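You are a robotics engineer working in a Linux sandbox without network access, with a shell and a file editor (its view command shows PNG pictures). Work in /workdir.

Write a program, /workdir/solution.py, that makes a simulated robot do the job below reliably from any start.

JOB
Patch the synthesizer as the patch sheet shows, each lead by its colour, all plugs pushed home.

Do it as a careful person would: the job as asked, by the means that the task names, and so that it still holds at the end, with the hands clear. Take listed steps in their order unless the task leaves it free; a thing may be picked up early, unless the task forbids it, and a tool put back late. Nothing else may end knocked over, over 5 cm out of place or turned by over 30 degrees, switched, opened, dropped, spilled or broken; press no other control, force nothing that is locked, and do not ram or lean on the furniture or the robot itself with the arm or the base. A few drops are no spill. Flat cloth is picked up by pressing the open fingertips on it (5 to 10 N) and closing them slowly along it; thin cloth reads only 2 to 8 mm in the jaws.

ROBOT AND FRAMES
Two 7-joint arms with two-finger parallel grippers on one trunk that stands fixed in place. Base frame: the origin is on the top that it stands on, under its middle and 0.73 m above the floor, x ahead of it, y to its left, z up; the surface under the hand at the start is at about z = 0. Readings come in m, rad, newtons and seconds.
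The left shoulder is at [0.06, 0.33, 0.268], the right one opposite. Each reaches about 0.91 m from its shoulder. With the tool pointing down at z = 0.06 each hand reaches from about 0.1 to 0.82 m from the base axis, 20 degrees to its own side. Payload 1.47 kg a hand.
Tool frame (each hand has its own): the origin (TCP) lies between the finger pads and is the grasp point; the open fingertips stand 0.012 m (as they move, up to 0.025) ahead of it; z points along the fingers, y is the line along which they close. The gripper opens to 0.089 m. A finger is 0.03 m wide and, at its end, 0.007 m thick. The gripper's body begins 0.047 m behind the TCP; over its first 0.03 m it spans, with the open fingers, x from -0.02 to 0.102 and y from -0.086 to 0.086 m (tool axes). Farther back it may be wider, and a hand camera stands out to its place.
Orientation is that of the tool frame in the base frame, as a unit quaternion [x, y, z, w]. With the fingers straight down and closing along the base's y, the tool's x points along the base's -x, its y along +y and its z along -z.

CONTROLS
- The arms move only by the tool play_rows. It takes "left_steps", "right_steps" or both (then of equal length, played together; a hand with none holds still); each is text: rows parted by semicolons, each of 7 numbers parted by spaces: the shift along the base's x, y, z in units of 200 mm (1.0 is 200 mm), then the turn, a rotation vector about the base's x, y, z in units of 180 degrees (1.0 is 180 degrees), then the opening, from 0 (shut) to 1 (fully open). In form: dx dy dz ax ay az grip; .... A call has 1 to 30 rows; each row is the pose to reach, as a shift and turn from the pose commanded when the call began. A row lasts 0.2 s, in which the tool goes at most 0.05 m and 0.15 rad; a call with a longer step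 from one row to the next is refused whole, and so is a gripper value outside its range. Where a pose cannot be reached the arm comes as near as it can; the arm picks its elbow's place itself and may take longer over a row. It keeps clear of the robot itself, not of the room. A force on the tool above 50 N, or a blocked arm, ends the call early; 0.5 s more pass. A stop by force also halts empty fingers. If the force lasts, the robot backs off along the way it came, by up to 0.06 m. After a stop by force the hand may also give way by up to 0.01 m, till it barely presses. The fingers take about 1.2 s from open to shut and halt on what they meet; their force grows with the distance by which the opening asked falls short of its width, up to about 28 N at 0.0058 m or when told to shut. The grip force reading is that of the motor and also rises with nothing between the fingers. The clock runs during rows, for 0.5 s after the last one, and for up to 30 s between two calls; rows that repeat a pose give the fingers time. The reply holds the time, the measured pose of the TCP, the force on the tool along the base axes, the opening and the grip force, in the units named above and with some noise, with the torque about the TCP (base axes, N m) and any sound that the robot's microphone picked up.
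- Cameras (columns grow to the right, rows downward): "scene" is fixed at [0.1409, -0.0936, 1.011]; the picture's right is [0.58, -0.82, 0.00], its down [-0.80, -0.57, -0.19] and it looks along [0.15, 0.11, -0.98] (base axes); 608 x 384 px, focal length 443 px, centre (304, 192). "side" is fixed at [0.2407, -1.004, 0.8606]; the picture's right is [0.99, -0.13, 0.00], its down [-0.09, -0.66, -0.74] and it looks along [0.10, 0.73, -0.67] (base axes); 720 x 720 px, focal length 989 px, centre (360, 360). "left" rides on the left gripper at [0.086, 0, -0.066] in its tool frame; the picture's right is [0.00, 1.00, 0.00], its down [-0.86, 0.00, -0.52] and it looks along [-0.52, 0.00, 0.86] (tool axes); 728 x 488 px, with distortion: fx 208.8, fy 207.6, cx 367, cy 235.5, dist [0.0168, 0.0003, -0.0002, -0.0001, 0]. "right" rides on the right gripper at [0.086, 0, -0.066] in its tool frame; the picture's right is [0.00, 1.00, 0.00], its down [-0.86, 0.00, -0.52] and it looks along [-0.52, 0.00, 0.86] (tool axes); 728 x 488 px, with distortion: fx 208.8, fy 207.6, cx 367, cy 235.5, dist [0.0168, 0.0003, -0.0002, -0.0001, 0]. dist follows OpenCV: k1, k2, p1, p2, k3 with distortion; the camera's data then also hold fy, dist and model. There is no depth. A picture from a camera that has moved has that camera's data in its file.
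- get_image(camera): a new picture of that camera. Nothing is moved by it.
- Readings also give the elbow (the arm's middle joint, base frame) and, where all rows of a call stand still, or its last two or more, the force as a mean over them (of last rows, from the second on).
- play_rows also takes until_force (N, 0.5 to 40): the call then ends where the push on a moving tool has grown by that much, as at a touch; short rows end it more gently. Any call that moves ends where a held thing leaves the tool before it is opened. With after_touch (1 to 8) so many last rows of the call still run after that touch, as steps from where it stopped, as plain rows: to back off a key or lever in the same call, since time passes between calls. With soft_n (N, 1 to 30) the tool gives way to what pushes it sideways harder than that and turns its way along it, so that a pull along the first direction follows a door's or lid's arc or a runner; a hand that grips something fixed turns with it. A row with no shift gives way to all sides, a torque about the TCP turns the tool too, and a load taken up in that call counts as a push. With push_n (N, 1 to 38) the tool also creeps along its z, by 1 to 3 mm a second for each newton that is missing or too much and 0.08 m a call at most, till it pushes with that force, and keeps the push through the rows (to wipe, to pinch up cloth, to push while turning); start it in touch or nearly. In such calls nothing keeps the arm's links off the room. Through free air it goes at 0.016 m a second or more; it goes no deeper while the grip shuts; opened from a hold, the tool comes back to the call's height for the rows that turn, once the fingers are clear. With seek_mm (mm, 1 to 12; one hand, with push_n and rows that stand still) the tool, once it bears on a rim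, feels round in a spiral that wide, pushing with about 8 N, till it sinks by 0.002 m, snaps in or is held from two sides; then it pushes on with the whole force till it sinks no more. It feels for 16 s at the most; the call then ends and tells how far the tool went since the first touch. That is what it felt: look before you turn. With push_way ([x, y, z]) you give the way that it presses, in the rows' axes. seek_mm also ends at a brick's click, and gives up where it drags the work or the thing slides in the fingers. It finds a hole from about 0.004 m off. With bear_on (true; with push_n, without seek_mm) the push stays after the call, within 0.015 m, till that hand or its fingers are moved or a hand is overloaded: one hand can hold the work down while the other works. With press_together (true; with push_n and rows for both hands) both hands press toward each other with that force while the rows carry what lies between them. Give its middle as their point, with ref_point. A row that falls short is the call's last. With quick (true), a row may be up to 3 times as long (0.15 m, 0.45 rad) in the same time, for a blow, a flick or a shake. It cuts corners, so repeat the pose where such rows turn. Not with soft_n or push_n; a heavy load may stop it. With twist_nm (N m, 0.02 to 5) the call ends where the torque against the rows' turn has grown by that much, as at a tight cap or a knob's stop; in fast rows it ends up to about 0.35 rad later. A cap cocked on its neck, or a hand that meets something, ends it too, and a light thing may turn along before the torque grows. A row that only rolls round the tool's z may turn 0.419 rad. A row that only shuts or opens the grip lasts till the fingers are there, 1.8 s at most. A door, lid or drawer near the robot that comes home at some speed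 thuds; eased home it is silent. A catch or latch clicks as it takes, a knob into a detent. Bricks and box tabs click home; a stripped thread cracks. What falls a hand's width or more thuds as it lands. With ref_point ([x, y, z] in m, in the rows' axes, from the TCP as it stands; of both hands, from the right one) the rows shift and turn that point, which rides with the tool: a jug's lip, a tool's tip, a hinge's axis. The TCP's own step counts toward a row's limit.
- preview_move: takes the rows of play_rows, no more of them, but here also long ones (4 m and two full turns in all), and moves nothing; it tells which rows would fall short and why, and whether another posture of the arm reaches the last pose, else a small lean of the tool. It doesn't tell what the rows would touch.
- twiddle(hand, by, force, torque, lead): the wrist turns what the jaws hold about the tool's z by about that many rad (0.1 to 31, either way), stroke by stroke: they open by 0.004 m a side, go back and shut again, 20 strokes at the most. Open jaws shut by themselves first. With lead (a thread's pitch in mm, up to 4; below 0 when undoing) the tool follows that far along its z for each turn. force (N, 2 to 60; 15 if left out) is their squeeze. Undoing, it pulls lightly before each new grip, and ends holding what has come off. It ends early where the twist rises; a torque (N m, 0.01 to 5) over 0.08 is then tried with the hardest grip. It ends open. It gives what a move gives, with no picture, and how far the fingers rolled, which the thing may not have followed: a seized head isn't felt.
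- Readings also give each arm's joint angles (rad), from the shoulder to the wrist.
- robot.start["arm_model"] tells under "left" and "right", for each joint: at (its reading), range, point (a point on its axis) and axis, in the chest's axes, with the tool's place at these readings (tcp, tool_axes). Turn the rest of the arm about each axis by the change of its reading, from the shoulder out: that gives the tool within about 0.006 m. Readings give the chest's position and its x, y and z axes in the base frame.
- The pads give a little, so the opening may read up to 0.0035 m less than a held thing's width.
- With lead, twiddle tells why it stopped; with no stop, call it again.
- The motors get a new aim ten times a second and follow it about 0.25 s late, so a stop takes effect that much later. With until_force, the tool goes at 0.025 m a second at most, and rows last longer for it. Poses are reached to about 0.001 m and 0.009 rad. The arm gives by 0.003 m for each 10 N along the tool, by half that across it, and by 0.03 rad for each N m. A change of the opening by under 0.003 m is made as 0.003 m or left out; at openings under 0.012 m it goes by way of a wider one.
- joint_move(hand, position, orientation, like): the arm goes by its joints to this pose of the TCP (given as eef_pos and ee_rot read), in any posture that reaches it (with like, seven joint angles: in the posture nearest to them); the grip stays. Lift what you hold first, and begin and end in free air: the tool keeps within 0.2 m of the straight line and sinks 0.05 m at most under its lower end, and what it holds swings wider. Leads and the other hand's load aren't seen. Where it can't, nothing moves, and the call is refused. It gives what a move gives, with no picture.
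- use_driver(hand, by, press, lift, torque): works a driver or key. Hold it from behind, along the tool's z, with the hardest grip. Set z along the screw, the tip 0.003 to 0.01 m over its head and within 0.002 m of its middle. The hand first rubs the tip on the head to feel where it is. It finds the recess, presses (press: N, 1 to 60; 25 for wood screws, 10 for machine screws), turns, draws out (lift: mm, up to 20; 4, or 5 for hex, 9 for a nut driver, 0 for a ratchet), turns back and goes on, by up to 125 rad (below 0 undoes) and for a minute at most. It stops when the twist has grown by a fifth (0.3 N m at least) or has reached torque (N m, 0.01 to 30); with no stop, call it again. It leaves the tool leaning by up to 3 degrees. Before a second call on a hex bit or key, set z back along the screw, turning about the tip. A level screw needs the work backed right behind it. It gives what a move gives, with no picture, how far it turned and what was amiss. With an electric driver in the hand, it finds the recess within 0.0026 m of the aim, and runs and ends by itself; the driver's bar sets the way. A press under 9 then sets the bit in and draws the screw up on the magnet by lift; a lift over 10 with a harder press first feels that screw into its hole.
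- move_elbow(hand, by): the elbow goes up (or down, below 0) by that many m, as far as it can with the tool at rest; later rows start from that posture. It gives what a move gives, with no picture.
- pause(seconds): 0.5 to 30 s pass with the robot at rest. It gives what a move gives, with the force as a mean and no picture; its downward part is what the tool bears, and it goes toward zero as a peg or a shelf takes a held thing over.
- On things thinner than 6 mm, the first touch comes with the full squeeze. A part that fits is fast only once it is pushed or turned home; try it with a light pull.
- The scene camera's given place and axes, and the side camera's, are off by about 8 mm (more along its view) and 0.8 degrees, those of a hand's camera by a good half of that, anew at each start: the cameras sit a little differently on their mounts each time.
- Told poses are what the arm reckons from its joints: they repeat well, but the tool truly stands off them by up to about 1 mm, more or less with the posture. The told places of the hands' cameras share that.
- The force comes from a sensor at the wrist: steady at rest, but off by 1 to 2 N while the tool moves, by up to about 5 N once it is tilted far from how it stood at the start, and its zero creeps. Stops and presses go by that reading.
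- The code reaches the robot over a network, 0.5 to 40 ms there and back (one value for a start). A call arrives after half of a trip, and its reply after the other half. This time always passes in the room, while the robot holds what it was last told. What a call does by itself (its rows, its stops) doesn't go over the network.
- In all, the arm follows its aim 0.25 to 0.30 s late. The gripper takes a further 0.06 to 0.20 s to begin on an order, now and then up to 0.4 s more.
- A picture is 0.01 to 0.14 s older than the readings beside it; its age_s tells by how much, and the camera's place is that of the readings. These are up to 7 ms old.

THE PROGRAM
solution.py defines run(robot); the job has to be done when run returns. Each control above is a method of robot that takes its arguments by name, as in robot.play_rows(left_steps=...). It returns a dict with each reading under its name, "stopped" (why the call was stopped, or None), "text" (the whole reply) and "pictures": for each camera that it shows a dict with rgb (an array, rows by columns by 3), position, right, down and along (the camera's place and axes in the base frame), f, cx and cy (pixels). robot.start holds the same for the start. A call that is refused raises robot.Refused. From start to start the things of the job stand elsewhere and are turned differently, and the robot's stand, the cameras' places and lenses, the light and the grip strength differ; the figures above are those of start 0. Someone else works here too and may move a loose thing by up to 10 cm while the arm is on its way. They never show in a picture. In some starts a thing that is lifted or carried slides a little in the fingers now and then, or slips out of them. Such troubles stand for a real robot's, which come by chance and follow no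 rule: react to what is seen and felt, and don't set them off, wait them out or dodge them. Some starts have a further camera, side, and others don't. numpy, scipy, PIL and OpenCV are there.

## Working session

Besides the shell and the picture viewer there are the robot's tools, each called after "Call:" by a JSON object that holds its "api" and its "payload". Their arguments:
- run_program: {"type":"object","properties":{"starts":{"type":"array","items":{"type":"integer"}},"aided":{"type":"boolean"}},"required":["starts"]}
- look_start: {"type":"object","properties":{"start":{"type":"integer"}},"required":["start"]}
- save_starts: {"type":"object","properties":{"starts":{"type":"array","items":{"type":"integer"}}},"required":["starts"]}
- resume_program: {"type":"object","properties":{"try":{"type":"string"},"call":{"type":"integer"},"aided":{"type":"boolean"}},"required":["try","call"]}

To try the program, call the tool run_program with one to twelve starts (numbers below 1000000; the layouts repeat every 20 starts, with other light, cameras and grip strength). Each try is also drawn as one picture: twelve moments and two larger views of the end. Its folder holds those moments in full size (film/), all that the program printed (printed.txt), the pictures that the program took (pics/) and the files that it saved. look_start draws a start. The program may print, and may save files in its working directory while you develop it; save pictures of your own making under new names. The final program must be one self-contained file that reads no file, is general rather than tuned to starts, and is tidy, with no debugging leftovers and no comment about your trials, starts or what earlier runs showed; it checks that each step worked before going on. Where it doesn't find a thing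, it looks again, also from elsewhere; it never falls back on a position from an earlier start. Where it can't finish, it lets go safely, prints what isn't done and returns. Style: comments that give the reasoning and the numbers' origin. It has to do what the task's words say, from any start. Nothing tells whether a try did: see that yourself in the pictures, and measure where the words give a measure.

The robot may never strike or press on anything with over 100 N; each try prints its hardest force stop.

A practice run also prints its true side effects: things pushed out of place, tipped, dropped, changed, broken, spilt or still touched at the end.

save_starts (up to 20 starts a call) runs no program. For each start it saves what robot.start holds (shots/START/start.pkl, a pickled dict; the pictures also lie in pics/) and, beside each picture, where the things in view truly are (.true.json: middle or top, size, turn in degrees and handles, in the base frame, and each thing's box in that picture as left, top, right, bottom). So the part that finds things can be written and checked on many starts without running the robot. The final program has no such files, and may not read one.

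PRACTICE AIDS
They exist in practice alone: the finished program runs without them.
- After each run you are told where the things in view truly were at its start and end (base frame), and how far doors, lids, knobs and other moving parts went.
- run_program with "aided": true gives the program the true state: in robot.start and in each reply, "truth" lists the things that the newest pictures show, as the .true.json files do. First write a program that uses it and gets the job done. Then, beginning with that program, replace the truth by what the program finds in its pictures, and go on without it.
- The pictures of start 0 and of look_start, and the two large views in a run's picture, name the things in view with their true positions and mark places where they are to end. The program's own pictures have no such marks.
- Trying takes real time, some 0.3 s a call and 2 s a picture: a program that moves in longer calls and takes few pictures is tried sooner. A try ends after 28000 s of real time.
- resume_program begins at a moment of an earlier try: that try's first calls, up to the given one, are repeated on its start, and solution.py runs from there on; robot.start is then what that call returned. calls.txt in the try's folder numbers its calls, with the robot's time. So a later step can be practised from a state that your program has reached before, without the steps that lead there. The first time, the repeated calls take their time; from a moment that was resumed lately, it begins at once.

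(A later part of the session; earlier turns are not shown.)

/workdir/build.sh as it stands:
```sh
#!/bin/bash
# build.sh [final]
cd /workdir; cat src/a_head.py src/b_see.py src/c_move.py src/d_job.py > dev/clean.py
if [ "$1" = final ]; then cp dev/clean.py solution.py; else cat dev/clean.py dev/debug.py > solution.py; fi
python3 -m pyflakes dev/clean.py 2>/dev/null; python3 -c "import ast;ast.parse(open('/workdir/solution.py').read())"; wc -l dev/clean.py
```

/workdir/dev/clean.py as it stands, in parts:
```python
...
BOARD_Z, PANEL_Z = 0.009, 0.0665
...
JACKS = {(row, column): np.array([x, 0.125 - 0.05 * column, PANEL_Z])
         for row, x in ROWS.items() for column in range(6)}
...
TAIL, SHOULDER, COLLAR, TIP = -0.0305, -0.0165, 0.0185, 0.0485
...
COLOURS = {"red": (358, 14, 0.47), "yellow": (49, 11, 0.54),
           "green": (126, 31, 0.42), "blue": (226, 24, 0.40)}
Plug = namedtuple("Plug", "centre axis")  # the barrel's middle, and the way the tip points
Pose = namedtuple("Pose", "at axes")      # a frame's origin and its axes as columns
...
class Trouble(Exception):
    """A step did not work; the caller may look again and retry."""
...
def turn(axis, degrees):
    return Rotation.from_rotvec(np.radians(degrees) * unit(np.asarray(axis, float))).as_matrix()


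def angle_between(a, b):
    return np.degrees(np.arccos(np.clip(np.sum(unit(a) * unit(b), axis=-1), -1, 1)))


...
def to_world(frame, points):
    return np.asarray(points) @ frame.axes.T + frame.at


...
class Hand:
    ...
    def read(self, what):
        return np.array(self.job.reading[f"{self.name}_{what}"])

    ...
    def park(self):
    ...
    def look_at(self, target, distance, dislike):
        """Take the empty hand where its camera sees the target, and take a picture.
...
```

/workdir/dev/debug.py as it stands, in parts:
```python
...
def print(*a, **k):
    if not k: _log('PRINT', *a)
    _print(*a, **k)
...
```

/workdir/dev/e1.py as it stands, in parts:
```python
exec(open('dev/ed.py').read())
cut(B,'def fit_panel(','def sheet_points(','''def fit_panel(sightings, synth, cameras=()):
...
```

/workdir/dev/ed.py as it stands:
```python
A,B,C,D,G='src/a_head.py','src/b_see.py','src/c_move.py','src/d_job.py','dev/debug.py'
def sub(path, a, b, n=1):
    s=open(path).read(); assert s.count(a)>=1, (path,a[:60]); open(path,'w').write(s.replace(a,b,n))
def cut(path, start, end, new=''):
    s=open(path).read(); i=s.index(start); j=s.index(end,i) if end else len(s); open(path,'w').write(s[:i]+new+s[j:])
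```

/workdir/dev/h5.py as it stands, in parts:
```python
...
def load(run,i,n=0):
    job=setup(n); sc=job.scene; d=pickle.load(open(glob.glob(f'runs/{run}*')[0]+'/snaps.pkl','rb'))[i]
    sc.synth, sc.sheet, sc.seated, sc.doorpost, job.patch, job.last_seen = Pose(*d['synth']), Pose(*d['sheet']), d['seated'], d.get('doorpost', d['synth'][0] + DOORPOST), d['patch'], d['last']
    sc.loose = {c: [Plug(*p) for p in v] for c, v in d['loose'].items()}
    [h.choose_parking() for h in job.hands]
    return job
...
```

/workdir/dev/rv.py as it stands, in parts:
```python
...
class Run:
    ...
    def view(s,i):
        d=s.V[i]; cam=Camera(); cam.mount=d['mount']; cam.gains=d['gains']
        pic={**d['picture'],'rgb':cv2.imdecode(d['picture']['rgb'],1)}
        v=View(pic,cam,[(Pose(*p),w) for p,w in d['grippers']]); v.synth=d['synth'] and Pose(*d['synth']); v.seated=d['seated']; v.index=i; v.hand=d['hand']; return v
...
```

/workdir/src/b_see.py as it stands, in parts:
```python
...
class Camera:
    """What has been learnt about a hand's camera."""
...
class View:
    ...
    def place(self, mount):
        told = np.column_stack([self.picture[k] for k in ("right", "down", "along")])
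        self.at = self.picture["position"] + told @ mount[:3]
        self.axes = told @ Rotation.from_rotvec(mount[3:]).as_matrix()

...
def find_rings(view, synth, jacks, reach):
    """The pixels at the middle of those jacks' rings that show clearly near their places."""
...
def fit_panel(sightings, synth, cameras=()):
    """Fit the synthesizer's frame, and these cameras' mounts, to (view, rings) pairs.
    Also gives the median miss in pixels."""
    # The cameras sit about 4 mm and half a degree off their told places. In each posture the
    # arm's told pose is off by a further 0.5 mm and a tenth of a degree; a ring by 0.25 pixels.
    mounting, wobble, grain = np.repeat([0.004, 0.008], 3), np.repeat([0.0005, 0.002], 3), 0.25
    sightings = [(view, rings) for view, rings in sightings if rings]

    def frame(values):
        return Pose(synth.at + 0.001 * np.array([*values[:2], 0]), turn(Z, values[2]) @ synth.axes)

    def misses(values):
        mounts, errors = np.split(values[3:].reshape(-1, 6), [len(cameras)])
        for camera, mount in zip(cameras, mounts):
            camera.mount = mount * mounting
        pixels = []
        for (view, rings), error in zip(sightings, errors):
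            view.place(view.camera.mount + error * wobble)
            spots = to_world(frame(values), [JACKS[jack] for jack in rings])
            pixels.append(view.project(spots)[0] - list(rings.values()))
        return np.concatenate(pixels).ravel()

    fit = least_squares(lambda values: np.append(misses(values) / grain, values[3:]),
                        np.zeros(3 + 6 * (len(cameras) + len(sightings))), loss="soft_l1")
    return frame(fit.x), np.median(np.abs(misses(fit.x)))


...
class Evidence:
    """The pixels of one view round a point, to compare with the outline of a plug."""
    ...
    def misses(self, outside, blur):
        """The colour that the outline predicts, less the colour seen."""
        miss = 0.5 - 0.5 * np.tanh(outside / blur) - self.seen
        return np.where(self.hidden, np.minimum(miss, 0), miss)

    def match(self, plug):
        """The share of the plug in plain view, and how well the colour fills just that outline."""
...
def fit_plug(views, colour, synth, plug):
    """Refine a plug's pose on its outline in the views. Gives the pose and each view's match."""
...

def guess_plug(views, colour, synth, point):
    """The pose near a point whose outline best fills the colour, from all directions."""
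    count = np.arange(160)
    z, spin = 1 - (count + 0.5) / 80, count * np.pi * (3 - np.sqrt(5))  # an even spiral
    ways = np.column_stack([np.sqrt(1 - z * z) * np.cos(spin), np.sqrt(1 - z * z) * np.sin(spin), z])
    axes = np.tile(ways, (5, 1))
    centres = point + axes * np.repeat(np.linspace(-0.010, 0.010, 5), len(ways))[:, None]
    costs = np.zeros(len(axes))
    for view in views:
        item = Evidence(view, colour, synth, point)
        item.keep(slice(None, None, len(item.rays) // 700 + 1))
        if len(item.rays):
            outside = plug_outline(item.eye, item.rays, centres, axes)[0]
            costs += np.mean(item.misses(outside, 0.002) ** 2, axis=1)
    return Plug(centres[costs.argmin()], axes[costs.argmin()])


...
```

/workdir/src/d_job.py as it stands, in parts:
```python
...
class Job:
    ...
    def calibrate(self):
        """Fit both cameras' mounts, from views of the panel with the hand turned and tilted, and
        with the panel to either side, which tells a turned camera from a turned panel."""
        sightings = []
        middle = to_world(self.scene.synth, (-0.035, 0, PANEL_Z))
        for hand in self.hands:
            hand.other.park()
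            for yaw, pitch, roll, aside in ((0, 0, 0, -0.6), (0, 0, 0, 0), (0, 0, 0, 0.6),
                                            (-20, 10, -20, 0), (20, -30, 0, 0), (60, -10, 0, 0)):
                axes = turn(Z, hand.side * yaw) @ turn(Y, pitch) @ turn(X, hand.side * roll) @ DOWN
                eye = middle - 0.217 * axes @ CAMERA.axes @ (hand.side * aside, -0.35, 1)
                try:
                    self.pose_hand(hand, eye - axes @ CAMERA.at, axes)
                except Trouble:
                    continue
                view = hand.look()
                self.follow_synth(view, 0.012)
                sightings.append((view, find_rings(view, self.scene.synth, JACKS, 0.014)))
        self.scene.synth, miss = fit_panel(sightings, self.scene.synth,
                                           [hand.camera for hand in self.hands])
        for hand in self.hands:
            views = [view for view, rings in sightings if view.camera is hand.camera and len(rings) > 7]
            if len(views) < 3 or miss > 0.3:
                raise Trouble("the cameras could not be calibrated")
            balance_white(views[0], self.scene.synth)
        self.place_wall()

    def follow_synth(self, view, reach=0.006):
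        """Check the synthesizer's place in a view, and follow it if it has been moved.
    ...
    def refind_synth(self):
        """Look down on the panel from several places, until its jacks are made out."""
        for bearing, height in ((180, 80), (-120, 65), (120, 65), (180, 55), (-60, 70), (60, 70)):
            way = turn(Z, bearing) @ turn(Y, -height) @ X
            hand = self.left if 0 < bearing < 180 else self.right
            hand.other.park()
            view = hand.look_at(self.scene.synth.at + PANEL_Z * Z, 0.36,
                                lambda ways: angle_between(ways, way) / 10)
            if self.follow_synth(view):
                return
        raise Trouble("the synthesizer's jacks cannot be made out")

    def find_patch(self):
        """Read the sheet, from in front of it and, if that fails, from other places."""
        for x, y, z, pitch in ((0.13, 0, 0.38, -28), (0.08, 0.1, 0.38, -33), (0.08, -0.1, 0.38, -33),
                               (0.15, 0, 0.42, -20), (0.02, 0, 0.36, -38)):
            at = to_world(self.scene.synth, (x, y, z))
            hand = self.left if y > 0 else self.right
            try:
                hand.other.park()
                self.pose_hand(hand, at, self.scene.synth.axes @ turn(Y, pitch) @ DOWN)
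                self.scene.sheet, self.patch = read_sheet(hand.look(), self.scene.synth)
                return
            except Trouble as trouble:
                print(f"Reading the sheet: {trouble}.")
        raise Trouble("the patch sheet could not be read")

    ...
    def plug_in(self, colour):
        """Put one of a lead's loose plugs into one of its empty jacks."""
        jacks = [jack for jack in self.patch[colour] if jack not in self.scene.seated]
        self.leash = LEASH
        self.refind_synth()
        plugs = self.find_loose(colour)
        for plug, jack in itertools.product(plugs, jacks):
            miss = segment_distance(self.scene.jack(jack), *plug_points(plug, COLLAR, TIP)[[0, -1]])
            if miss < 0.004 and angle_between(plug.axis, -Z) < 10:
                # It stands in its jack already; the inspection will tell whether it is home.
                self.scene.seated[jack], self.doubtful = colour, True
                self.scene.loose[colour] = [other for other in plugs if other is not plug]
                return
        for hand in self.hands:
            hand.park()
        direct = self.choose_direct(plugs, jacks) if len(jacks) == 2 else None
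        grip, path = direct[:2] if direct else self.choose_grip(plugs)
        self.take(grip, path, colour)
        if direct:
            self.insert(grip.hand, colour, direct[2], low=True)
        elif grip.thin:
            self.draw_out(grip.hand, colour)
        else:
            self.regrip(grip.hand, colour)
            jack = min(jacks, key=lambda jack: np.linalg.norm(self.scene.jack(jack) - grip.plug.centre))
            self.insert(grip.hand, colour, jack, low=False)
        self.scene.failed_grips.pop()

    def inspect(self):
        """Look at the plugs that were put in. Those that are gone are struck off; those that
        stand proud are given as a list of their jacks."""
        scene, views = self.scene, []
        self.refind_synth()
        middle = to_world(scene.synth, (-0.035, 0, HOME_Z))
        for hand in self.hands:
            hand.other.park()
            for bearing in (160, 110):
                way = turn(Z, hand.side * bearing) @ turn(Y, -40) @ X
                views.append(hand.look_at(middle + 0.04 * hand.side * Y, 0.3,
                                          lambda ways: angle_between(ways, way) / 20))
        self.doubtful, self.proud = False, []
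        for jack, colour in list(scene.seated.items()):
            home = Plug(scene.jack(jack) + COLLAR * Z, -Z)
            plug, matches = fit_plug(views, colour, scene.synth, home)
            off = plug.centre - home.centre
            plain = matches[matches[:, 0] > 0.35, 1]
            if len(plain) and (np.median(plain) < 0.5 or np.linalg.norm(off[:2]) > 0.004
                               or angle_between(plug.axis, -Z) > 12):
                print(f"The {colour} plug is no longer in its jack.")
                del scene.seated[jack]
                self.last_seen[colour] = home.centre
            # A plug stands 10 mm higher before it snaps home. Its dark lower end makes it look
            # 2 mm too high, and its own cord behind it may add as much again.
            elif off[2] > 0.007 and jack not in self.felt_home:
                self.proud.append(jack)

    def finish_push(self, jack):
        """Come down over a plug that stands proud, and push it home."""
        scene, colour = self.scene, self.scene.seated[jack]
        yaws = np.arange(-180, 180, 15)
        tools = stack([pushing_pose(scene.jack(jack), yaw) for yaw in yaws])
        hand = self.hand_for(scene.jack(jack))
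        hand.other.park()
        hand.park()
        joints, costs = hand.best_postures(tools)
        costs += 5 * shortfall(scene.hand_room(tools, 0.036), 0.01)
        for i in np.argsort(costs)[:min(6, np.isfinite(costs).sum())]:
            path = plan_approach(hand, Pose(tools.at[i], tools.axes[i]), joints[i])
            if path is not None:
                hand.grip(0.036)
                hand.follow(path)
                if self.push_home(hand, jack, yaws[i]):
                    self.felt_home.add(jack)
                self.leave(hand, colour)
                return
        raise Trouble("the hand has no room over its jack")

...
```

Call:
{"api": "run_program", "payload": {"starts": [70,69,2,5,4,7]}}

```text
start 70: the program ran to its end; ended at 44 s after 42 calls; force stops 0; side effects: none; picture: runs/026_start70/film.png
truly, at the start (base frame, m): yellow synthesizer lead middle [0.364, -0.238, 0.013]; yellow synthesizer plug middle [0.224, -0.216, 0.017], turned -90.0 degrees; yellow synthesizer plug middle [0.224, -0.26, 0.017], turned -90.0 degrees; green synthesizer lead middle [0.364, 0.287, 0.013]; green synthesizer plug middle [0.223, 0.309, 0.017], turned -90.0 degrees; green synthesizer plug middle [0.223, 0.265, 0.017], turned -90.0 degrees; red synthesizer lead middle [0.364, -0.333, 0.013]; red synthesizer plug middle [0.224, -0.311, 0.017], turned -90.0 degrees; red synthesizer plug middle [0.224, -0.355, 0.017], turned -90.0 degrees; blue synthesizer lead middle [0.364, 0.192, 0.013]; blue synthesizer plug middle [0.223, 0.214, 0.017], turned -90.0 degrees; blue synthesizer plug middle [0.223, 0.17, 0.017], turned -90.0 degrees; desktop synthesizer middle [0.32, -0.023, 0.045], turned -90.0 degrees; synthesizer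 kit board middle [0.32, -0.023, 0.005], turned -90.0 degrees; patch sheet middle [0.595, -0.023, 0.133], turned -90.0 degrees
truly, at the end (base frame, m): yellow synthesizer lead middle [0.364, -0.238, 0.013]; yellow synthesizer plug middle [0.224, -0.216, 0.017], turned -90.0 degrees; yellow synthesizer plug middle [0.224, -0.26, 0.017], turned -90.0 degrees; green synthesizer lead middle [0.364, 0.287, 0.013]; green synthesizer plug middle [0.223, 0.309, 0.017], turned -90.0 degrees; green synthesizer plug middle [0.223, 0.265, 0.017], turned -90.0 degrees; red synthesizer lead middle [0.364, -0.333, 0.013]; red synthesizer plug middle [0.224, -0.311, 0.017], turned -90.0 degrees; red synthesizer plug middle [0.224, -0.355, 0.017], turned -90.0 degrees; blue synthesizer lead middle [0.364, 0.192, 0.013]; blue synthesizer plug middle [0.223, 0.214, 0.017], turned -90.0 degrees; blue synthesizer plug middle [0.223, 0.17, 0.017], turned -90.0 degrees; desktop synthesizer middle [0.32, -0.023, 0.045], turned -90.0 degrees; synthesizer kit board middle [0.32, -0.023, 0.005], turned -90.0 degrees; patch sheet middle [0.595, -0.023, 0.133], turned -90.0 degrees
CAL [11, 11, 12, 10, 12, 10, 6, 11, 11, 11, 12, 10] [ 0.3202 -0.023   0.    ] -0.0005 0.041
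Not done: no lead is patched.

start 69: the program ran to its end; ended at 46 s after 42 calls; force stops 0; side effects: none; picture: runs/026_start69/film.png
truly, at the start (base frame, m): yellow synthesizer lead middle [0.363, -0.208, 0.013]; yellow synthesizer plug middle [0.222, -0.189, 0.017], turned -89.0 degrees; yellow synthesizer plug middle [0.223, -0.233, 0.017], turned -89.0 degrees; green synthesizer lead middle [0.353, 0.317, 0.013]; green synthesizer plug middle [0.212, 0.336, 0.017], turned -89.0 degrees; green synthesizer plug middle [0.213, 0.292, 0.017], turned -89.0 degrees; red synthesizer lead middle [0.365, -0.303, 0.013]; red synthesizer plug middle [0.224, -0.284, 0.017], turned -89.0 degrees; red synthesizer plug middle [0.225, -0.328, 0.017], turned -89.0 degrees; blue synthesizer lead middle [0.354, 0.222, 0.013]; blue synthesizer plug middle [0.214, 0.241, 0.017], turned -89.0 degrees; blue synthesizer plug middle [0.215, 0.197, 0.017], turned -89.0 degrees; patch sheet middle [0.595, 0.027, 0.133], turned -90.0 degrees; desktop synthesizer middle [0.314, 0.006, 0.045], turned -89.0 degrees; synthesizer kit board middle [0.314, 0.006, 0.005], turned -89.0 degrees
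truly, at the end (base frame, m): yellow synthesizer lead middle [0.363, -0.208, 0.013]; yellow synthesizer plug middle [0.222, -0.189, 0.017], turned -89.0 degrees; yellow synthesizer plug middle [0.223, -0.233, 0.017], turned -89.0 degrees; green synthesizer lead middle [0.353, 0.317, 0.013]; green synthesizer plug middle [0.212, 0.336, 0.017], turned -89.0 degrees; green synthesizer plug middle [0.213, 0.292, 0.017], turned -89.0 degrees; red synthesizer lead middle [0.365, -0.303, 0.013]; red synthesizer plug middle [0.224, -0.284, 0.017], turned -89.0 degrees; red synthesizer plug middle [0.225, -0.328, 0.017], turned -89.0 degrees; blue synthesizer lead middle [0.354, 0.222, 0.013]; blue synthesizer plug middle [0.214, 0.241, 0.017], turned -89.0 degrees; blue synthesizer plug middle [0.215, 0.197, 0.017], turned -89.0 degrees; desktop synthesizer middle [0.314, 0.006, 0.045], turned -89.0 degrees; synthesizer kit board middle [0.314, 0.006, 0.005], turned -89.0 degrees; patch sheet middle [0.595, 0.027, 0.133], turned -90.0 degrees
CAL [10, 11, 12, 10, 12, 10, 11, 11, 12, 10, 12, 10] [0.3156 0.0055 0.    ] 0.0159 0.035
Not done: no lead is patched.

start 2: the program ran to its end; ended at 56 s after 47 calls; force stops 0; side effects: none; picture: runs/026_start2/film.png
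truly, at the start (base frame, m): yellow synthesizer lead middle [0.414, -0.296, 0.013]; yellow synthesizer plug middle [0.273, -0.274, 0.017], turned -90.0 degrees; yellow synthesizer plug middle [0.274, -0.318, 0.017], turned -90.0 degrees; green synthesizer lead middle [0.41, 0.229, 0.013]; green synthesizer plug middle [0.269, 0.251, 0.017], turned -90.0 degrees; green synthesizer plug middle [0.27, 0.207, 0.017], turned -90.0 degrees; red synthesizer lead middle [0.415, -0.39, 0.013]; red synthesizer plug middle [0.274, -0.369, 0.017], turned -90.0 degrees; red synthesizer plug middle [0.274, -0.413, 0.017], turned -90.0 degrees; blue synthesizer lead middle [0.411, 0.135, 0.013]; blue synthesizer plug middle [0.27, 0.156, 0.017], turned -90.0 degrees; blue synthesizer plug middle [0.27, 0.112, 0.017], turned -90.0 degrees; desktop synthesizer middle [0.368, -0.081, 0.045], turned -90.0 degrees; synthesizer kit board middle [0.368, -0.081, 0.005], turned -90.0 degrees; patch sheet middle [0.649, -0.054, 0.133], turned -90.0 degrees
truly, at the end (base frame, m): yellow synthesizer lead middle [0.414, -0.296, 0.013]; yellow synthesizer plug middle [0.273, -0.274, 0.017], turned -90.0 degrees; yellow synthesizer plug middle [0.274, -0.318, 0.017], turned -90.0 degrees; green synthesizer lead middle [0.41, 0.229, 0.013]; green synthesizer plug middle [0.269, 0.251, 0.017], turned -90.0 degrees; green synthesizer plug middle [0.27, 0.207, 0.017], turned -90.0 degrees; red synthesizer lead middle [0.415, -0.39, 0.013]; red synthesizer plug middle [0.274, -0.369, 0.017], turned -90.0 degrees; red synthesizer plug middle [0.274, -0.413, 0.017], turned -90.0 degrees; blue synthesizer lead middle [0.411, 0.135, 0.013]; blue synthesizer plug middle [0.27, 0.156, 0.017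], turned -90.0 degrees; blue synthesizer plug middle [0.27, 0.112, 0.017], turned -90.0 degrees; desktop synthesizer middle [0.368, -0.081, 0.045], turned -90.0 degrees; synthesizer kit board middle [0.368, -0.081, 0.005], turned -90.0 degrees; patch sheet middle [0.649, -0.054, 0.133], turned -90.0 degrees
CAL [11, 11, 12, 10, 12, 10, 11, 11, 11, 11, 12, 10] [ 0.3686 -0.0804  0.    ] 0.0078 0.036
Not done: no lead is patched.

start 5: the program ran to its end; ended at 40 s after 38 calls; force stops 0; side effects: none; picture: runs/026_start5/film.png
truly, at the start (base frame, m): yellow synthesizer lead middle [0.364, -0.188, 0.013]; yellow synthesizer plug middle [0.224, -0.166, 0.017], turned -90.0 degrees; yellow synthesizer plug middle [0.224, -0.21, 0.017], turned -90.0 degrees; green synthesizer lead middle [0.364, 0.337, 0.013]; green synthesizer plug middle [0.223, 0.359, 0.017], turned -90.0 degrees; green synthesizer plug middle [0.223, 0.315, 0.017], turned -90.0 degrees; red synthesizer lead middle [0.364, -0.283, 0.013]; red synthesizer plug middle [0.224, -0.261, 0.017], turned -90.0 degrees; red synthesizer plug middle [0.224, -0.305, 0.017], turned -90.0 degrees; blue synthesizer lead middle [0.364, 0.242, 0.013]; blue synthesizer plug middle [0.223, 0.264, 0.017], turned -90.0 degrees; blue synthesizer plug middle [0.223, 0.22, 0.017], turned -90.0 degrees; patch sheet middle [0.593, 0.039, 0.133], turned -90.0 degrees; desktop synthesizer middle [0.319, 0.027, 0.045], turned -90.0 degrees; synthesizer kit board middle [0.319, 0.027, 0.005], turned -90.0 degrees
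truly, at the end (base frame, m): yellow synthesizer lead middle [0.364, -0.188, 0.013]; yellow synthesizer plug middle [0.224, -0.166, 0.017], turned -90.0 degrees; yellow synthesizer plug middle [0.224, -0.21, 0.017], turned -90.0 degrees; green synthesizer lead middle [0.364, 0.337, 0.013]; green synthesizer plug middle [0.223, 0.359, 0.017], turned -90.0 degrees; green synthesizer plug middle [0.223, 0.315, 0.017], turned -90.0 degrees; red synthesizer lead middle [0.364, -0.283, 0.013]; red synthesizer plug middle [0.224, -0.261, 0.017], turned -90.0 degrees; red synthesizer plug middle [0.224, -0.305, 0.017], turned -90.0 degrees; blue synthesizer lead middle [0.364, 0.242, 0.013]; blue synthesizer plug middle [0.223, 0.264, 0.017], turned -90.0 degrees; blue synthesizer plug middle [0.223, 0.22, 0.017], turned -90.0 degrees; desktop synthesizer middle [0.319, 0.027, 0.045], turned -90.0 degrees; synthesizer kit board middle [0.319, 0.027, 0.005], turned -90.0 degrees; patch sheet middle [0.593, 0.039, 0.133], turned -90.0 degrees
CAL [10, 11, 11, 10, 12, 10, 11, 11, 11, 10, 10] [0.3194 0.0279 0.    ] -0.0002 0.032
Not done: no lead is patched.

start 4: the program ran to its end; ended at 35 s after 34 calls; force stops 0; side effects: none; picture: runs/026_start4/film.png
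truly, at the start (base frame, m): yellow synthesizer lead middle [0.416, -0.201, 0.013]; yellow synthesizer plug middle [0.275, -0.179, 0.017], turned -90.0 degrees; yellow synthesizer plug middle [0.276, -0.223, 0.017], turned -90.0 degrees; green synthesizer lead middle [0.414, 0.324, 0.013]; green synthesizer plug middle [0.273, 0.346, 0.017], turned -90.0 degrees; green synthesizer plug middle [0.274, 0.302, 0.017], turned -90.0 degrees; red synthesizer lead middle [0.417, -0.295, 0.013]; red synthesizer plug middle [0.276, -0.274, 0.017], turned -90.0 degrees; red synthesizer plug middle [0.276, -0.318, 0.017], turned -90.0 degrees; blue synthesizer lead middle [0.414, 0.23, 0.013]; blue synthesizer plug middle [0.274, 0.251, 0.017], turned -90.0 degrees; blue synthesizer plug middle [0.274, 0.207, 0.017], turned -90.0 degrees; desktop synthesizer middle [0.371, 0.014, 0.045], turned -90.0 degrees; synthesizer kit board middle [0.371, 0.014, 0.005], turned -90.0 degrees; patch sheet middle [0.645, 0.027, 0.133], turned -90.0 degrees
truly, at the end (base frame, m): yellow synthesizer lead middle [0.416, -0.201, 0.013]; yellow synthesizer plug middle [0.275, -0.179, 0.017], turned -90.0 degrees; yellow synthesizer plug middle [0.276, -0.223, 0.017], turned -90.0 degrees; green synthesizer lead middle [0.414, 0.324, 0.013]; green synthesizer plug middle [0.273, 0.346, 0.017], turned -90.0 degrees; green synthesizer plug middle [0.274, 0.302, 0.017], turned -90.0 degrees; red synthesizer lead middle [0.417, -0.295, 0.013]; red synthesizer plug middle [0.276, -0.274, 0.017], turned -90.0 degrees; red synthesizer plug middle [0.276, -0.318, 0.017], turned -90.0 degrees; blue synthesizer lead middle [0.414, 0.23, 0.013]; blue synthesizer plug middle [0.274, 0.251, 0.017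], turned -90.0 degrees; blue synthesizer plug middle [0.274, 0.207, 0.017], turned -90.0 degrees; desktop synthesizer middle [0.371, 0.014, 0.045], turned -90.0 degrees; synthesizer kit board middle [0.371, 0.014, 0.005], turned -90.0 degrees; patch sheet middle [0.645, 0.027, 0.133], turned -90.0 degrees
CAL [10, 11, 11, 12, 9, 11, 11, 11, 10, 12, 9] [0.3715 0.0136 0.    ] 0.003 0.031
Not done: no lead is patched.

start 7: the program ran to its end; ended at 29 s after 31 calls; force stops 0; side effects: none; picture: runs/026_start7/film.png
truly, at the start (base frame, m): yellow synthesizer lead middle [0.408, -0.218, 0.013]; yellow synthesizer plug middle [0.266, -0.203, 0.017], turned -87.0 degrees; yellow synthesizer plug middle [0.269, -0.247, 0.017], turned -87.0 degrees; green synthesizer lead middle [0.382, 0.306, 0.013]; green synthesizer plug middle [0.241, 0.321, 0.017], turned -87.0 degrees; green synthesizer plug middle [0.243, 0.278, 0.017], turned -87.0 degrees; red synthesizer lead middle [0.413, -0.313, 0.013]; red synthesizer plug middle [0.271, -0.298, 0.017], turned -87.0 degrees; red synthesizer plug middle [0.273, -0.342, 0.017], turned -87.0 degrees; blue synthesizer lead middle [0.387, 0.212, 0.013]; blue synthesizer plug middle [0.245, 0.227, 0.017], turned -87.0 degrees; blue synthesizer plug middle [0.248, 0.183, 0.017], turned -87.0 degrees; desktop synthesizer middle [0.353, -0.005, 0.045], turned -87.0 degrees; synthesizer kit board middle [0.353, -0.005, 0.005], turned -87.0 degrees; patch sheet middle [0.645, -0.012, 0.133], turned -90.0 degrees
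truly, at the end (base frame, m): yellow synthesizer lead middle [0.408, -0.218, 0.013]; yellow synthesizer plug middle [0.266, -0.203, 0.017], turned -87.0 degrees; yellow synthesizer plug middle [0.269, -0.247, 0.017], turned -87.0 degrees; green synthesizer lead middle [0.382, 0.306, 0.013]; green synthesizer plug middle [0.241, 0.321, 0.017], turned -87.0 degrees; green synthesizer plug middle [0.243, 0.278, 0.017], turned -87.0 degrees; red synthesizer lead middle [0.413, -0.313, 0.013]; red synthesizer plug middle [0.271, -0.298, 0.017], turned -87.0 degrees; red synthesizer plug middle [0.273, -0.342, 0.017], turned -87.0 degrees; blue synthesizer lead middle [0.387, 0.212, 0.013]; blue synthesizer plug middle [0.245, 0.227, 0.017], turned -87.0 degrees; blue synthesizer plug middle [0.248, 0.183, 0.017], turned -87.0 degrees; desktop synthesizer middle [0.353, -0.005, 0.045], turned -87.0 degrees; synthesizer kit board middle [0.353, -0.005, 0.005], turned -87.0 degrees; patch sheet middle [0.645, -0.012, 0.133], turned -90.0 degrees
CAL [12, 11, 12, 12, 11, 12, 12, 12, 12, 11] [ 0.3541 -0.0048  0.    ] 0.0495 0.032
Not done: no lead is patched.
```

```bash
cd /workdir && python3 - <<'E'
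exec(open('dev/ed.py').read())
sub(B,'''    Also gives the median miss in pixels."""''','''    Also gives the misfit, which is about 0.1 where the views agree."""''')
sub(B,"return frame(fit.x), np.median(np.abs(misses(fit.x)))","misses(fit.x)  # leaves the cameras at the fitted mounts\n    return frame(fit.x), fit.cost / len(fit.fun)")
sub(D,"self.scene.synth, miss = fit_panel(sightings, self.scene.synth,\n                                           [hand.camera for hand in self.hands])","self.scene.synth, misfit = fit_panel(sightings, self.scene.synth,\n                                             [hand.camera for hand in self.hands])")
sub(D,"miss > 0.3:","misfit > 0.6:")
E
./build.sh; cat > dev/k9.py <<'E'
exec(open('dev/rv.py').read())
import re
from multiprocessing import Pool
def recal(r,n):
    cams={'left':Camera(),'right':Camera()}; S=[]; sy=Pose(*r.V[n]['synth'])
    for i in range(n):
        v=r.view(i); v.camera=cams[v.hand]; v.place(v.camera.mount); S.append((v,find_rings(v,sy,JACKS,0.014)))
    sy,m=fit_panel(S,sy,list(cams.values())); return sy,cams,m
def ncal(r): return next(i for i,d in enumerate(r.V) if np.abs(d['mount']).max()>0)
def work(name):
    r=Run(name); sy,cams,m=recal(r,ncal(r)); out=['%s misfit %.3f %s %.4f'%(name,m,sy.at,sy.axes[1,0])]
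    L=open(r.dir+'/log.txt').read()
    sets=[]
    for s in re.findall(r"fit_plug \S+ \((\[\d+, \d+, \d+, \d+\])",L):
        if s not in sets: sets.append(s)
    rows=[]
    for s in sets[:2]:
        vs=[r.view(i) for i in eval(s)]
        for v in vs: v.place(cams[v.hand].mount)
        seated=r.view(eval(sets[0])[0]).seated
        for jack in JACKS:
            for c in ([seated[jack]] if jack in seated else COLOURS):
                home=Plug(to_world(sy,JACKS[jack])+COLLAR*Z,-Z); p,mm=fit_plug(vs,c,sy,home)
                m0=np.array([Evidence(v,c,sy,home.centre).match(home) for v in vs])
                rows.append((name,s,jack,c,jack in seated,p.centre-home.centre,angle_between(p.axis,-Z),mm,m0))
    return out,rows
if __name__=='__main__':
    names=[d.split('/')[1] for d in sorted(glob.glob('runs/02[1245]_*'))]
    R=[]
    with Pool(os.cpu_count()) as P:
        for o,rows in P.imap(work,names): print(o[0],len(rows),flush=True); R+=rows
    pickle.dump(R,open('dev/insp.pkl','wb'))
E
nproc; OMP_NUM_THREADS=1 timeout 560 python3 dev/k9.py
```

```text
2086 dev/clean.py
2
021_start10 misfit 0.040 [ 0.3208 -0.0223  0.    ] 0.0001 24
021_start13 misfit 0.037 [ 0.3703 -0.022   0.    ] 0.0004 48
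021_start3 misfit 0.040 [0.3711 0.0341 0.    ] -0.0008 24
021_start6 misfit 0.033 [ 0.3671 -0.0109  0.    ] 0.0077 24
```

```bash
cd /workdir && cat > /tmp/t.py <<'E'
exec(open('dev/k9.py').read().split("if __name__")[0])
t=time.time(); r=Run('025_start70'); n=ncal(r); print(n); sy,cams,m=recal(r,n); print(time.time()-t,m,sy)
vs=[r.view(i) for i in (110,111,112,113)]
for v in vs: v.place(cams[v.hand].mount)
for jack,c in vs[0].seated.items():
    t=time.time(); home=Plug(to_world(sy,JACKS[jack])+COLLAR*Z,-Z); p,mm=fit_plug(vs,c,sy,home)
    m0=np.array([Evidence(v,c,sy,home.centre).match(home) for v in vs])
    print(jack,c,(p.centre-home.centre)*1000,angle_between(p.axis,-Z).round(1),mm.round(2).tolist(),m0.round(2).tolist(),'%.1f'%(time.time()-t))
E
ps aux | grep k9 | head -3; OMP_NUM_THREADS=1 timeout 300 python3 /tmp/t.py
```

```text
agent     8881  0.0  0.0   4320  2640 ?        S    00:58   0:00 grep k9
10
1.6292078495025635 0.06502987987435242 Pose(at=array([ 0.32  , -0.0231,  0.    ]), axes=array([[ 1.    ,  0.0032,  0.    ],
       [-0.0032,  1.    ,  0.    ],
       [ 0.    ,  0.    ,  1.    ]]))
('OUT', 3) red [-0.3135 -0.9802  2.0493] 0.3 [[1.0, 0.79], [1.0, 0.96], [0.82, 0.78], [0.91, 0.91]] [[1.0, 0.75], [1.0, 0.96], [0.81, 0.71], [0.9, 0.9]] 0.2
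('IN', 0) red [-0.3169 -0.4061  2.2679] 0.9 [[1.0, 0.99], [1.0, 0.88], [1.0, 0.83], [0.0, 0.0]] [[1.0, 0.98], [1.0, 0.85], [1.0, 0.84], [0.0, 0.0]] 0.2
('IN', 3) green [-1.2058 -0.6342  3.8078] 1.0 [[1.0, 0.88], [0.71, 0.64], [0.98, 0.78], [0.78, 0.7]] [[0.98, 0.87], [0.6, 0.55], [0.97, 0.81], [0.71, 0.8]] 0.2
('OUT', 5) green [-2.0335 -1.6988  0.9891] 13.5 [[0.95, 0.76], [1.0, 0.82], [0.66, 0.4], [1.0, 0.8]] [[0.96, 0.75], [0.85, 0.74], [0.73, 0.59], [1.0, 0.84]] 0.2
('OUT', 0) blue [-0.5271 -1.2386  1.9522] 1.1 [[1.0, 0.96], [1.0, 0.94], [0.98, 0.8], [1.0, 0.96]] [[1.0, 0.98], [1.0, 0.82], [0.98, 0.77], [0.98, 0.92]] 0.1
('IN', 2) blue [-0.6253 -0.7125  1.4801] 0.6 [[1.0, 0.97], [0.7, 0.76], [1.0, 0.96], [0.59, 0.68]] [[1.0, 0.96], [0.64, 0.69], [1.0, 0.95], [0.55, 0.67]] 0.2
('IN', 5) yellow [-0.2007  0.4345  2.0867] 0.4 [[1.0, 0.99], [0.98, 0.91], [1.0, 0.98], [1.0, 0.94]] [[1.0, 1.0], [0.92, 0.87], [1.0, 0.95], [1.0, 0.9]] 0.2
('OUT', 1) yellow [-0.1879 -1.3077  2.3073] 2.3 [[1.0, 0.97], [1.0, 0.96], [0.71, 0.57], [0.83, 0.92]] [[1.0, 0.94], [1.0, 0.84], [0.64, 0.45], [0.83, 0.91]] 0.1
```

```bash
cd /workdir && sed -i 's/    with Pool(os.cpu_count()) as P:/    if 1:/; s/P.imap(work,names)/map(work,names)/' dev/k9.py && OMP_NUM_THREADS=1 timeout 570 python3 dev/k9.py 2>&1 | tail -22
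```

```text
021_start10 misfit 0.040 [ 0.3208 -0.0223  0.    ] 0.0001 24
021_start13 misfit 0.037 [ 0.3703 -0.022   0.    ] 0.0004 48
021_start3 misfit 0.040 [0.3711 0.0341 0.    ] -0.0008 24
021_start6 misfit 0.033 [ 0.3671 -0.0109  0.    ] 0.0077 24
```

```bash
cd /workdir && cat > /tmp/t.py <<'E'
exec(open('dev/k9.py').read().split("if __name__")[0])
import faulthandler; faulthandler.dump_traceback_later(40,exit=True)
print([d.split('/')[1] for d in sorted(glob.glob('runs/02[1245]_*'))])
r=Run('022_start10'); print(len(r.V),ncal(r),flush=True)
print(work('022_start10')[0])
E
OMP_NUM_THREADS=1 timeout 100 python3 /tmp/t.py 2>&1 | tail -20
```

```text
['021_start10', '021_start13', '021_start3', '021_start6', '022_start10', '022_start12', '022_start2', '022_start6', '024_start40', '024_start42', '024_start46', '024_start50', '025_start61', '025_start64', '025_start65', '025_start67', '025_start68', '025_start69', '025_start70', '025_start71']
Traceback (most recent call last):
  File "/tmp/t.py", line 4, in <module>
    r=Run('022_start10'); print(len(r.V),ncal(r),flush=True)
                                         ~~~~^^^
  File "<string>", line 9, in ncal
StopIteration
```

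```bash
cd /workdir && sed -i 's/02\[1245\]/02[145]/' dev/k9.py && OMP_NUM_THREADS=1 timeout 570 python3 dev/k9.py 2>&1 | tail -22; cat > /tmp/t.py <<'E'
import pickle,numpy as np
np.set_printoptions(precision=2,suppress=True,linewidth=200)
R=pickle.load(open('dev/insp.pkl','rb'))
def med(m):
    p=m[m[:,0]>0.35,1]; return np.median(p) if len(p) else np.nan
for pos in (True,False):
    A=np.array([(med(r[7]),med(r[8]),1000*np.linalg.norm(r[5][:2]),1000*r[5][2],r[6]) for r in R if r[4]==pos])
    print(pos,len(A)); print(np.nanpercentile(A,[0,1,5,50,95,99,100],axis=0))
for r in R:
    a,b=med(r[7]),med(r[8])
    if r[4] and (not a>0.6 or not b>0.55 or r[6]>10 or r[5][2]>0.005) or not r[4] and (not a<0.4 or not b<0.25): print(r[0],r[1],r[2],r[3],r[4],'%.2f %.2f'%(a,b),1000*r[5],round(r[6]))
E
python3 /tmp/t.py | head -70
```

```text
021_start10 misfit 0.040 [ 0.3208 -0.0223  0.    ] 0.0001 24
021_start13 misfit 0.037 [ 0.3703 -0.022   0.    ] 0.0004 48
021_start3 misfit 0.040 [0.3711 0.0341 0.    ] -0.0008 24
021_start6 misfit 0.033 [ 0.3671 -0.0109  0.    ] 0.0077 24
024_start40 misfit 0.043 [ 0.3699 -0.0233  0.    ] -0.0014 24
024_start42 misfit 0.032 [ 0.3691 -0.0802  0.    ] 0.0093 24
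024_start46 misfit 0.024 [ 0.3672 -0.0112  0.    ] 0.0061 24
024_start50 misfit 0.045 [ 0.32  -0.023  0.   ] -0.0018 24
025_start61 misfit 0.046 [0.3703 0.027  0.    ] -0.0003 24
025_start64 misfit 0.048 [0.3719 0.0139 0.    ] 0.0038 54
025_start65 misfit 0.052 [0.3201 0.0274 0.    ] -0.0015 24
025_start67 misfit 0.036 [ 0.3544 -0.0052  0.    ] 0.0477 24
025_start68 misfit 0.055 [ 0.3707 -0.0235  0.    ] 0.0009 24
025_start69 misfit 0.045 [0.3158 0.0054 0.    ] 0.0152 54
025_start70 misfit 0.065 [ 0.32   -0.0231  0.    ] -0.0032 48
025_start71 misfit 0.077 [0.3702 0.0279 0.    ] 0.0009 24
True 156
[[ 0.53  0.52  0.06 -3.51  0.11]
 [ 0.59  0.58  0.11 -3.22  0.17]
 [ 0.71  0.72  0.16  0.21  0.32]
 [ 0.92  0.89  0.7   1.79  1.02]
 [ 0.98  0.97  1.76  3.54  2.98]
 [ 0.99  0.98  2.72  5.32  7.8 ]
 [ 0.99  0.99  2.8   6.81 13.5 ]]
False 336
[[ -0.08  -0.11   0.2  -52.24   0.39]
 [ -0.04  -0.05   0.37 -34.08   1.4 ]
 [  0.    -0.01   0.57 -20.59   2.68]
 [  0.     0.     2.47  -0.46   8.05]
 [  0.32   0.    17.2   28.58  59.06]
 [  0.84   0.06  33.79  36.11  79.6 ]
 [  0.98   0.13  49.95  49.18  88.16]]
021_start13 [83, 84, 85, 86] ('OUT', 1) yellow True 0.66 0.76 [0.42 0.87 6.81] 5
021_start13 [83, 84, 85, 86] ('OUT', 4) blue False nan 0.00 [  6.83 -16.14 -52.24] 41
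021_start13 [89, 90, 91, 92] ('OUT', 1) yellow True 0.78 0.79 [-0.39 -0.25  5.88] 0
021_start3 [83, 84, 85, 86] ('OUT', 4) yellow False 0.51 0.08 [-2.72 10.5  -6.59] 39
021_start3 [83, 84, 85, 86] ('OUT', 4) blue False 0.44 0.00 [ -3.32   7.01 -34.57] 32
024_start50 [85, 86, 87, 88] ('OUT', 4) blue False 0.45 0.00 [ -3.1    3.71 -25.8 ] 61
024_start50 [85, 86, 87, 88] ('IN', 4) yellow False 0.98 0.00 [  0.36 -49.39   0.54] 3
024_start50 [85, 86, 87, 88] ('IN', 4) green False 0.84 0.00 [  3.23  11.6  -28.61] 38
025_start61 [76, 77, 78, 79] ('OUT', 0) blue True 0.57 0.56 [-1.08 -0.85  2.05] 2
025_start64 [109, 110, 111, 112] ('OUT', 4) green False 0.72 0.00 [  7.86   5.22 -32.65] 33
025_start65 [82, 83, 84, 85] ('OUT', 2) yellow False 0.61 -0.10 [ -9.7    3.04 -21.3 ] 64
025_start65 [82, 83, 84, 85] ('OUT', 4) yellow False 0.44 0.00 [-12.24  12.43  32.78] 65
025_start67 [105, 106, 107, 108] ('OUT', 2) yellow False 0.44 -0.04 [ 7.18 -2.56 23.54] 45
025_start67 [105, 106, 107, 108] ('OUT', 2) green False 0.82 0.00 [  8.28   2.93 -35.42] 51
025_start67 [105, 106, 107, 108] ('OUT', 3) red True 0.53 0.52 [ 0.91 -1.35  0.8 ] 3
025_start68 [76, 77, 78, 79] ('IN', 4) yellow False 0.76 0.00 [  0.1  -48.16  -0.58] 14
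025_start69 [96, 97, 98, 99] ('OUT', 4) blue False 0.80 0.00 [ -6.54  -0.73 -38.45] 39
025_start69 [117, 118, 119, 120] ('IN', 4) yellow False 0.97 0.00 [  0.43 -49.94   1.84] 2
025_start70 [110, 111, 112, 113] ('OUT', 5) green True 0.78 0.74 [-2.03 -1.7   0.99] 13
025_start70 [110, 111, 112, 113] ('IN', 4) red False 0.91 -0.01 [  8.52  13.73 -33.15] 10
025_start70 [123, 124, 125, 126] ('OUT', 5) green True 0.77 0.76 [-1.19 -1.3   1.21] 11
```

```bash
cd /workdir && python3 - <<'E'
exec(open('dev/ed.py').read())
cut(D,'''            home = Plug(scene.jack(jack) + COLLAR * Z, -Z)
            plug, matches''','''    def finish_push''','''            home = scene.jack(jack) + COLLAR * Z
            # Before it snaps home, a plug stands 10 to 12 mm higher.
            if max(presence(views, colour, scene.synth, Plug(home + height * Z, -Z))
                   for height in (0, 0.012)) < 0.3:
                print(f"The {colour} plug is no longer in its jack.")
                del scene.seated[jack]
                self.last_seen[colour] = home
            elif jack not in self.felt_home:
                plug = fit_plug(views, colour, scene.synth, Plug(home, -Z))[0]
                # Its dark lower end makes it look 2 mm too high, its cord behind it up to 5 more.
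                if plug.centre[2] - home[2] > 0.008:
                    self.proud.append(jack)

''')
sub(B,'''def guess_plug(''','''def presence(views, colour, synth, plug):
    """How well the views bear out a plug at just this pose: over 0.5 if it is there, under 0.15
    if it is not, and 1 if it is hidden from them all."""
    matches = [Evidence(view, colour, synth, plug.centre).match(plug) for view in views]
    return np.median([match for share, match in matches if share > 0.35] or 1)


def guess_plug(''')
cut(D,'''        """Look down on the panel from several places, until its jacks are made out."""''','''    def find_patch''','''        """Look down on the panel from several places, until its jacks are made out. If cords hide
        most of them, it is enough that the views do not speak against its place."""
        misses = 0
        for bearing, height in ((180, 80), (-120, 65), (120, 65), (180, 55), (-60, 70), (60, 70)):
            way = turn(Z, bearing) @ turn(Y, -height) @ X
            hand = self.left if 0 < bearing < 180 else self.right
            hand.other.park()
            found = self.follow_synth(hand.look_at(self.scene.synth.at + PANEL_Z * Z, 0.36,
                                                   lambda ways: angle_between(ways, way) / 10))
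            if found:
                return
            misses += found is False
        if misses > 2:
            raise Trouble("the synthesizer's jacks cannot be made out")

''')
sub(D,"if miss < 0.004 and angle_between(plug.axis, -Z) < 10:","if miss < 0.006 and angle_between(plug.axis, -Z) < 18:")
E
./build.sh; ./sm 025_start69 | cut -c1-260 | head -24; ./sg 025_start69 10 | head -60
```

```text
2096 dev/clean.py
== 025_start69
0@76 red d-r OUT3 s x push_home snap 
1@203 red g-r regrip IN0 s ssnap 
2@372 green d-l  t437 the held thing left the tool "Trouble: the plug slipped out of the grip." 
3@452 green d-l IN3 s ssnap 
4@596 green g-l regrip OUT5 s x push_home snap 
5@776 blue d-l OUT0 s ssnap 
6@919 blue g-r draw_out 
7@994 blue SYNTH MOVED 60 [-0.0002  0.0021  0.    ] 0.0012432 g-l regrip SYNTH MOVED 65 [-0.0017 -0.0027  0.    ] -0.001325 IN2 s x push_home snap 
8@1189 yellow g-l draw_out 
9@1259 yellow d-r IN5 s ssnap 
10@1386 yellow SYNTH MOVED 79 [0.0026 0.0004 0.    ] 4.4944678138 "Trouble: a plug lies where no grip has room." 
11@1408 yellow "Trouble: a plug lies where no grip has room." 
12@1444 yellow "Trouble: a plug lies where no grip has room." 
13@1480 yellow "Trouble: a plug lies where no grip has room." inspect 
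14@1539 yellow "Trouble: a plug lies where no grip has room." 
15@1568 yellow "Trouble: a plug lies where no grip has room." 
16@1601 yellow "Trouble: a plug lies where no grip has room." 
17@1636 yellow "Trouble: a plug lies where no grip has room." inspect 
18@1690 yellow "Trouble: a plug lies where no grip has room." 
19@1725 yellow "Trouble: a plug lies where no grip has room." 
20@1762 yellow "Trouble: a plug lies where no grip has room." 
21@1797 yellow "Trouble: a plug lies where no grip has room." inspect 
22@1843 yellow "Trouble: a plug lies where no grip has room." 
SNAP 10 clock 1386.0
plug_in yellow
joint r #610 t1388 [0.2689, -0.0496, 0.3291] q [ 1.25 -0.3 -0.22 2.02 -0.14 1.59 -1.35] F [0.1, 0.1, -0.7] w 0.0355 
joint r #611 t1389 [0.296, -0.0383, 0.3483] q [ 0.88 -0.35 0.01 2.04 0. 1.44 -1.73] F [-0.2, 0.0, -0.9] w 0.0355 
view 79 right [0.218 0.01 0.413]
SYNTH MOVED 79 [0.0026 0.0004 0. ] 4.4944678138271986e-05
find_loose yellow
joint r #612 t1391 [0.5603, -0.33, 0.5731] q [-0.02 -0.45 0.01 1.94 0.01 0.7 -2.31] F [-0.2, 0.5, -1.0] w 0.0358 
joint r #613 t1393 [0.2499, -0.3416, 0.2239] q [-0.17 -0.81 -0. 2.68 0.09 1.51 -2.8 ] F [0.2, 0.1, -0.7] w 0.0355 
view 80 right [ 0.189 -0.302 0.31 ]
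joint r #614 t1394 [0.2499, -0.3412, 0.313] q [-0.14 -0.79 -0.02 2.42 0.08 1.76 -2.77] dq0.04 F [0.0, -0.1, -0.9] w 0.0355 
joint r #615 t1396 [0.2806, -0.3019, 0.2739] q [ 0.21 -0.72 -0.02 2.49 -0.06 1.57 -1.89] F [0.1, -0.1, -0.5] w 0.0355 
joint r #616 t1398 [0.2963, -0.2386, 0.2396] q [ 0.55 -0.66 0. 2.57 -0.2 1.39 -1.02] F [-0.1, -0.1, -0.5] w 0.0355 
joint r #617 t1399 [0.2965, -0.2297, 0.2361] q [ 0.59 -0.65 0.01 2.57 -0.22 1.37 -0.92] F [-0.1, -0.1, -0.6] w 0.0355 
view 81 right [ 0.3 -0.124 0.274]
joint r #618 t1400 [0.2969, -0.2299, 0.3133] q [ 0.58 -0.66 0.02 2.36 -0.21 1.58 -0.97] F [0.0, 0.1, -0.8] w 0.0358 
joint r #619 t1402 [0.4167, -0.3678, 0.2492] q [-0.09 0.09 -0.11 1.87 0.13 1.75 -1.86] dq0.11 F [0.2, -0.1, -0.7] w 0.0355 
view 82 right [ 0.452 -0.292 0.326]
<- fit_plug 0.1s ([80, 81, 82], 'yellow', 'c[ 0.2498 -0.1736 0.0168] ax[-0.972 -0.175 -0.154]', [[1.0, 0.99], [0.92, 0.9], [1.0, 0.99]])
<- fit_plug 0.1s ([80, 81, 82], 'yellow', 'c[ 0.2498 -0.1736 0.0168] ax[-0.972 -0.175 -0.154]', [[1.0, 0.99], [0.92, 0.9], [1.0, 0.99]])
<- fit_plug 0.2s ([80, 81, 82], 'yellow', 'c[ 0.258 -0.1207 0.0782] ax[-0.066 -0.203 -0.977]', [[1.0, 0.96], [1.0, 0.48], [1.0, 0.92]])
<- fit_plug 0.2s ([80, 81, 82], 'yellow', 'c[ 0.3383 -0.1564 0.045 ] ax[-0.692 0.117 -0.712]', [[0.63, 0.88], [0.66, 0.79], [0.78, 0.71]])
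<- fit_plug 0.2s ([80, 81, 82], 'yellow', 'c[ 0.28 -0.1223 0.1506] ax[ 0.714 -0.253 0.653]', [[0.97, 0.27], [1.0, 0.75], [0.0, 0.0]])
<- fit_plug 0.2s ([80, 81, 82], 'yellow', 'c[ 0.32 -0.1598 0.0455] ax[-0.907 -0.025 -0.421]', [[0.75, 0.41], [0.88, 0.73], [0.75, 0.48]])
<- fit_plug 0.2s ([80, 81, 82], 'yellow', 'c[ 0.3093 -0.1567 0.0351] ax[-0.871 0.072 -0.487]', [[0.54, 0.22], [0.89, 0.8], [0.57, 0.42]])
<- fit_plug 0.2s ([80, 81, 82], 'yellow', 'c[ 0.3472 -0.1613 0.0576] ax[-0.768 0.014 -0.641]', [[0.96, 0.61], [0.96, 0.67], [1.0, 0.54]])
<- fit_plug 0.2s ([80, 81, 82], 'yellow', 'c[ 0.3938 -0.1614 0.101 ] ax[0.703 0.014 0.712]', [[1.0, 0.47], [1.0, 0.71], [1.0, 0.4]])
<- fit_plug 0.1s ([80, 81, 82], 'yellow', 'c[ 0.3107 -0.153 0.024 ] ax[-0.863 0.02 -0.504]', [[0.24, 0.68], [0.55, 0.59], [0.58, 0.89]])
<- find_loose 11.2s ['c[ 0.2498 -0.1736 0.0168] ax[-0.972 -0.175 -0.154]']
TRUTH []
joint r #620 t1406 [0.4166, -0.3677, 0.3216] q [-0.09 0.07 -0.11 1.69 0.13 1.94 -1.83] dq0.11 F [-0.2, 0.1, -0.8] w 0.0355 
joint r #621 t1408 [0.5509, -0.354, 0.4545] q [-0.01 -0.28 -0.04 1.86 0.04 1.09 -2.15] F [-0.1, 0.4, -0.9] w 0.0355 
joint r #622 t1409 [0.5606, -0.3301, 0.5731] q [-0.02 -0.45 0.01 1.94 0.02 0.71 -2.31] F [0.2, -0.1, -0.8] w 0.0355 
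choose_grip
<- choose_grip TROUBLE a plug lies where no grip has room 
<- plug_in TROUBLE a plug lies where no grip has room 
PRINT Trouble: a plug lies where no grip has room.
let_go yellow
let_go yellow
```

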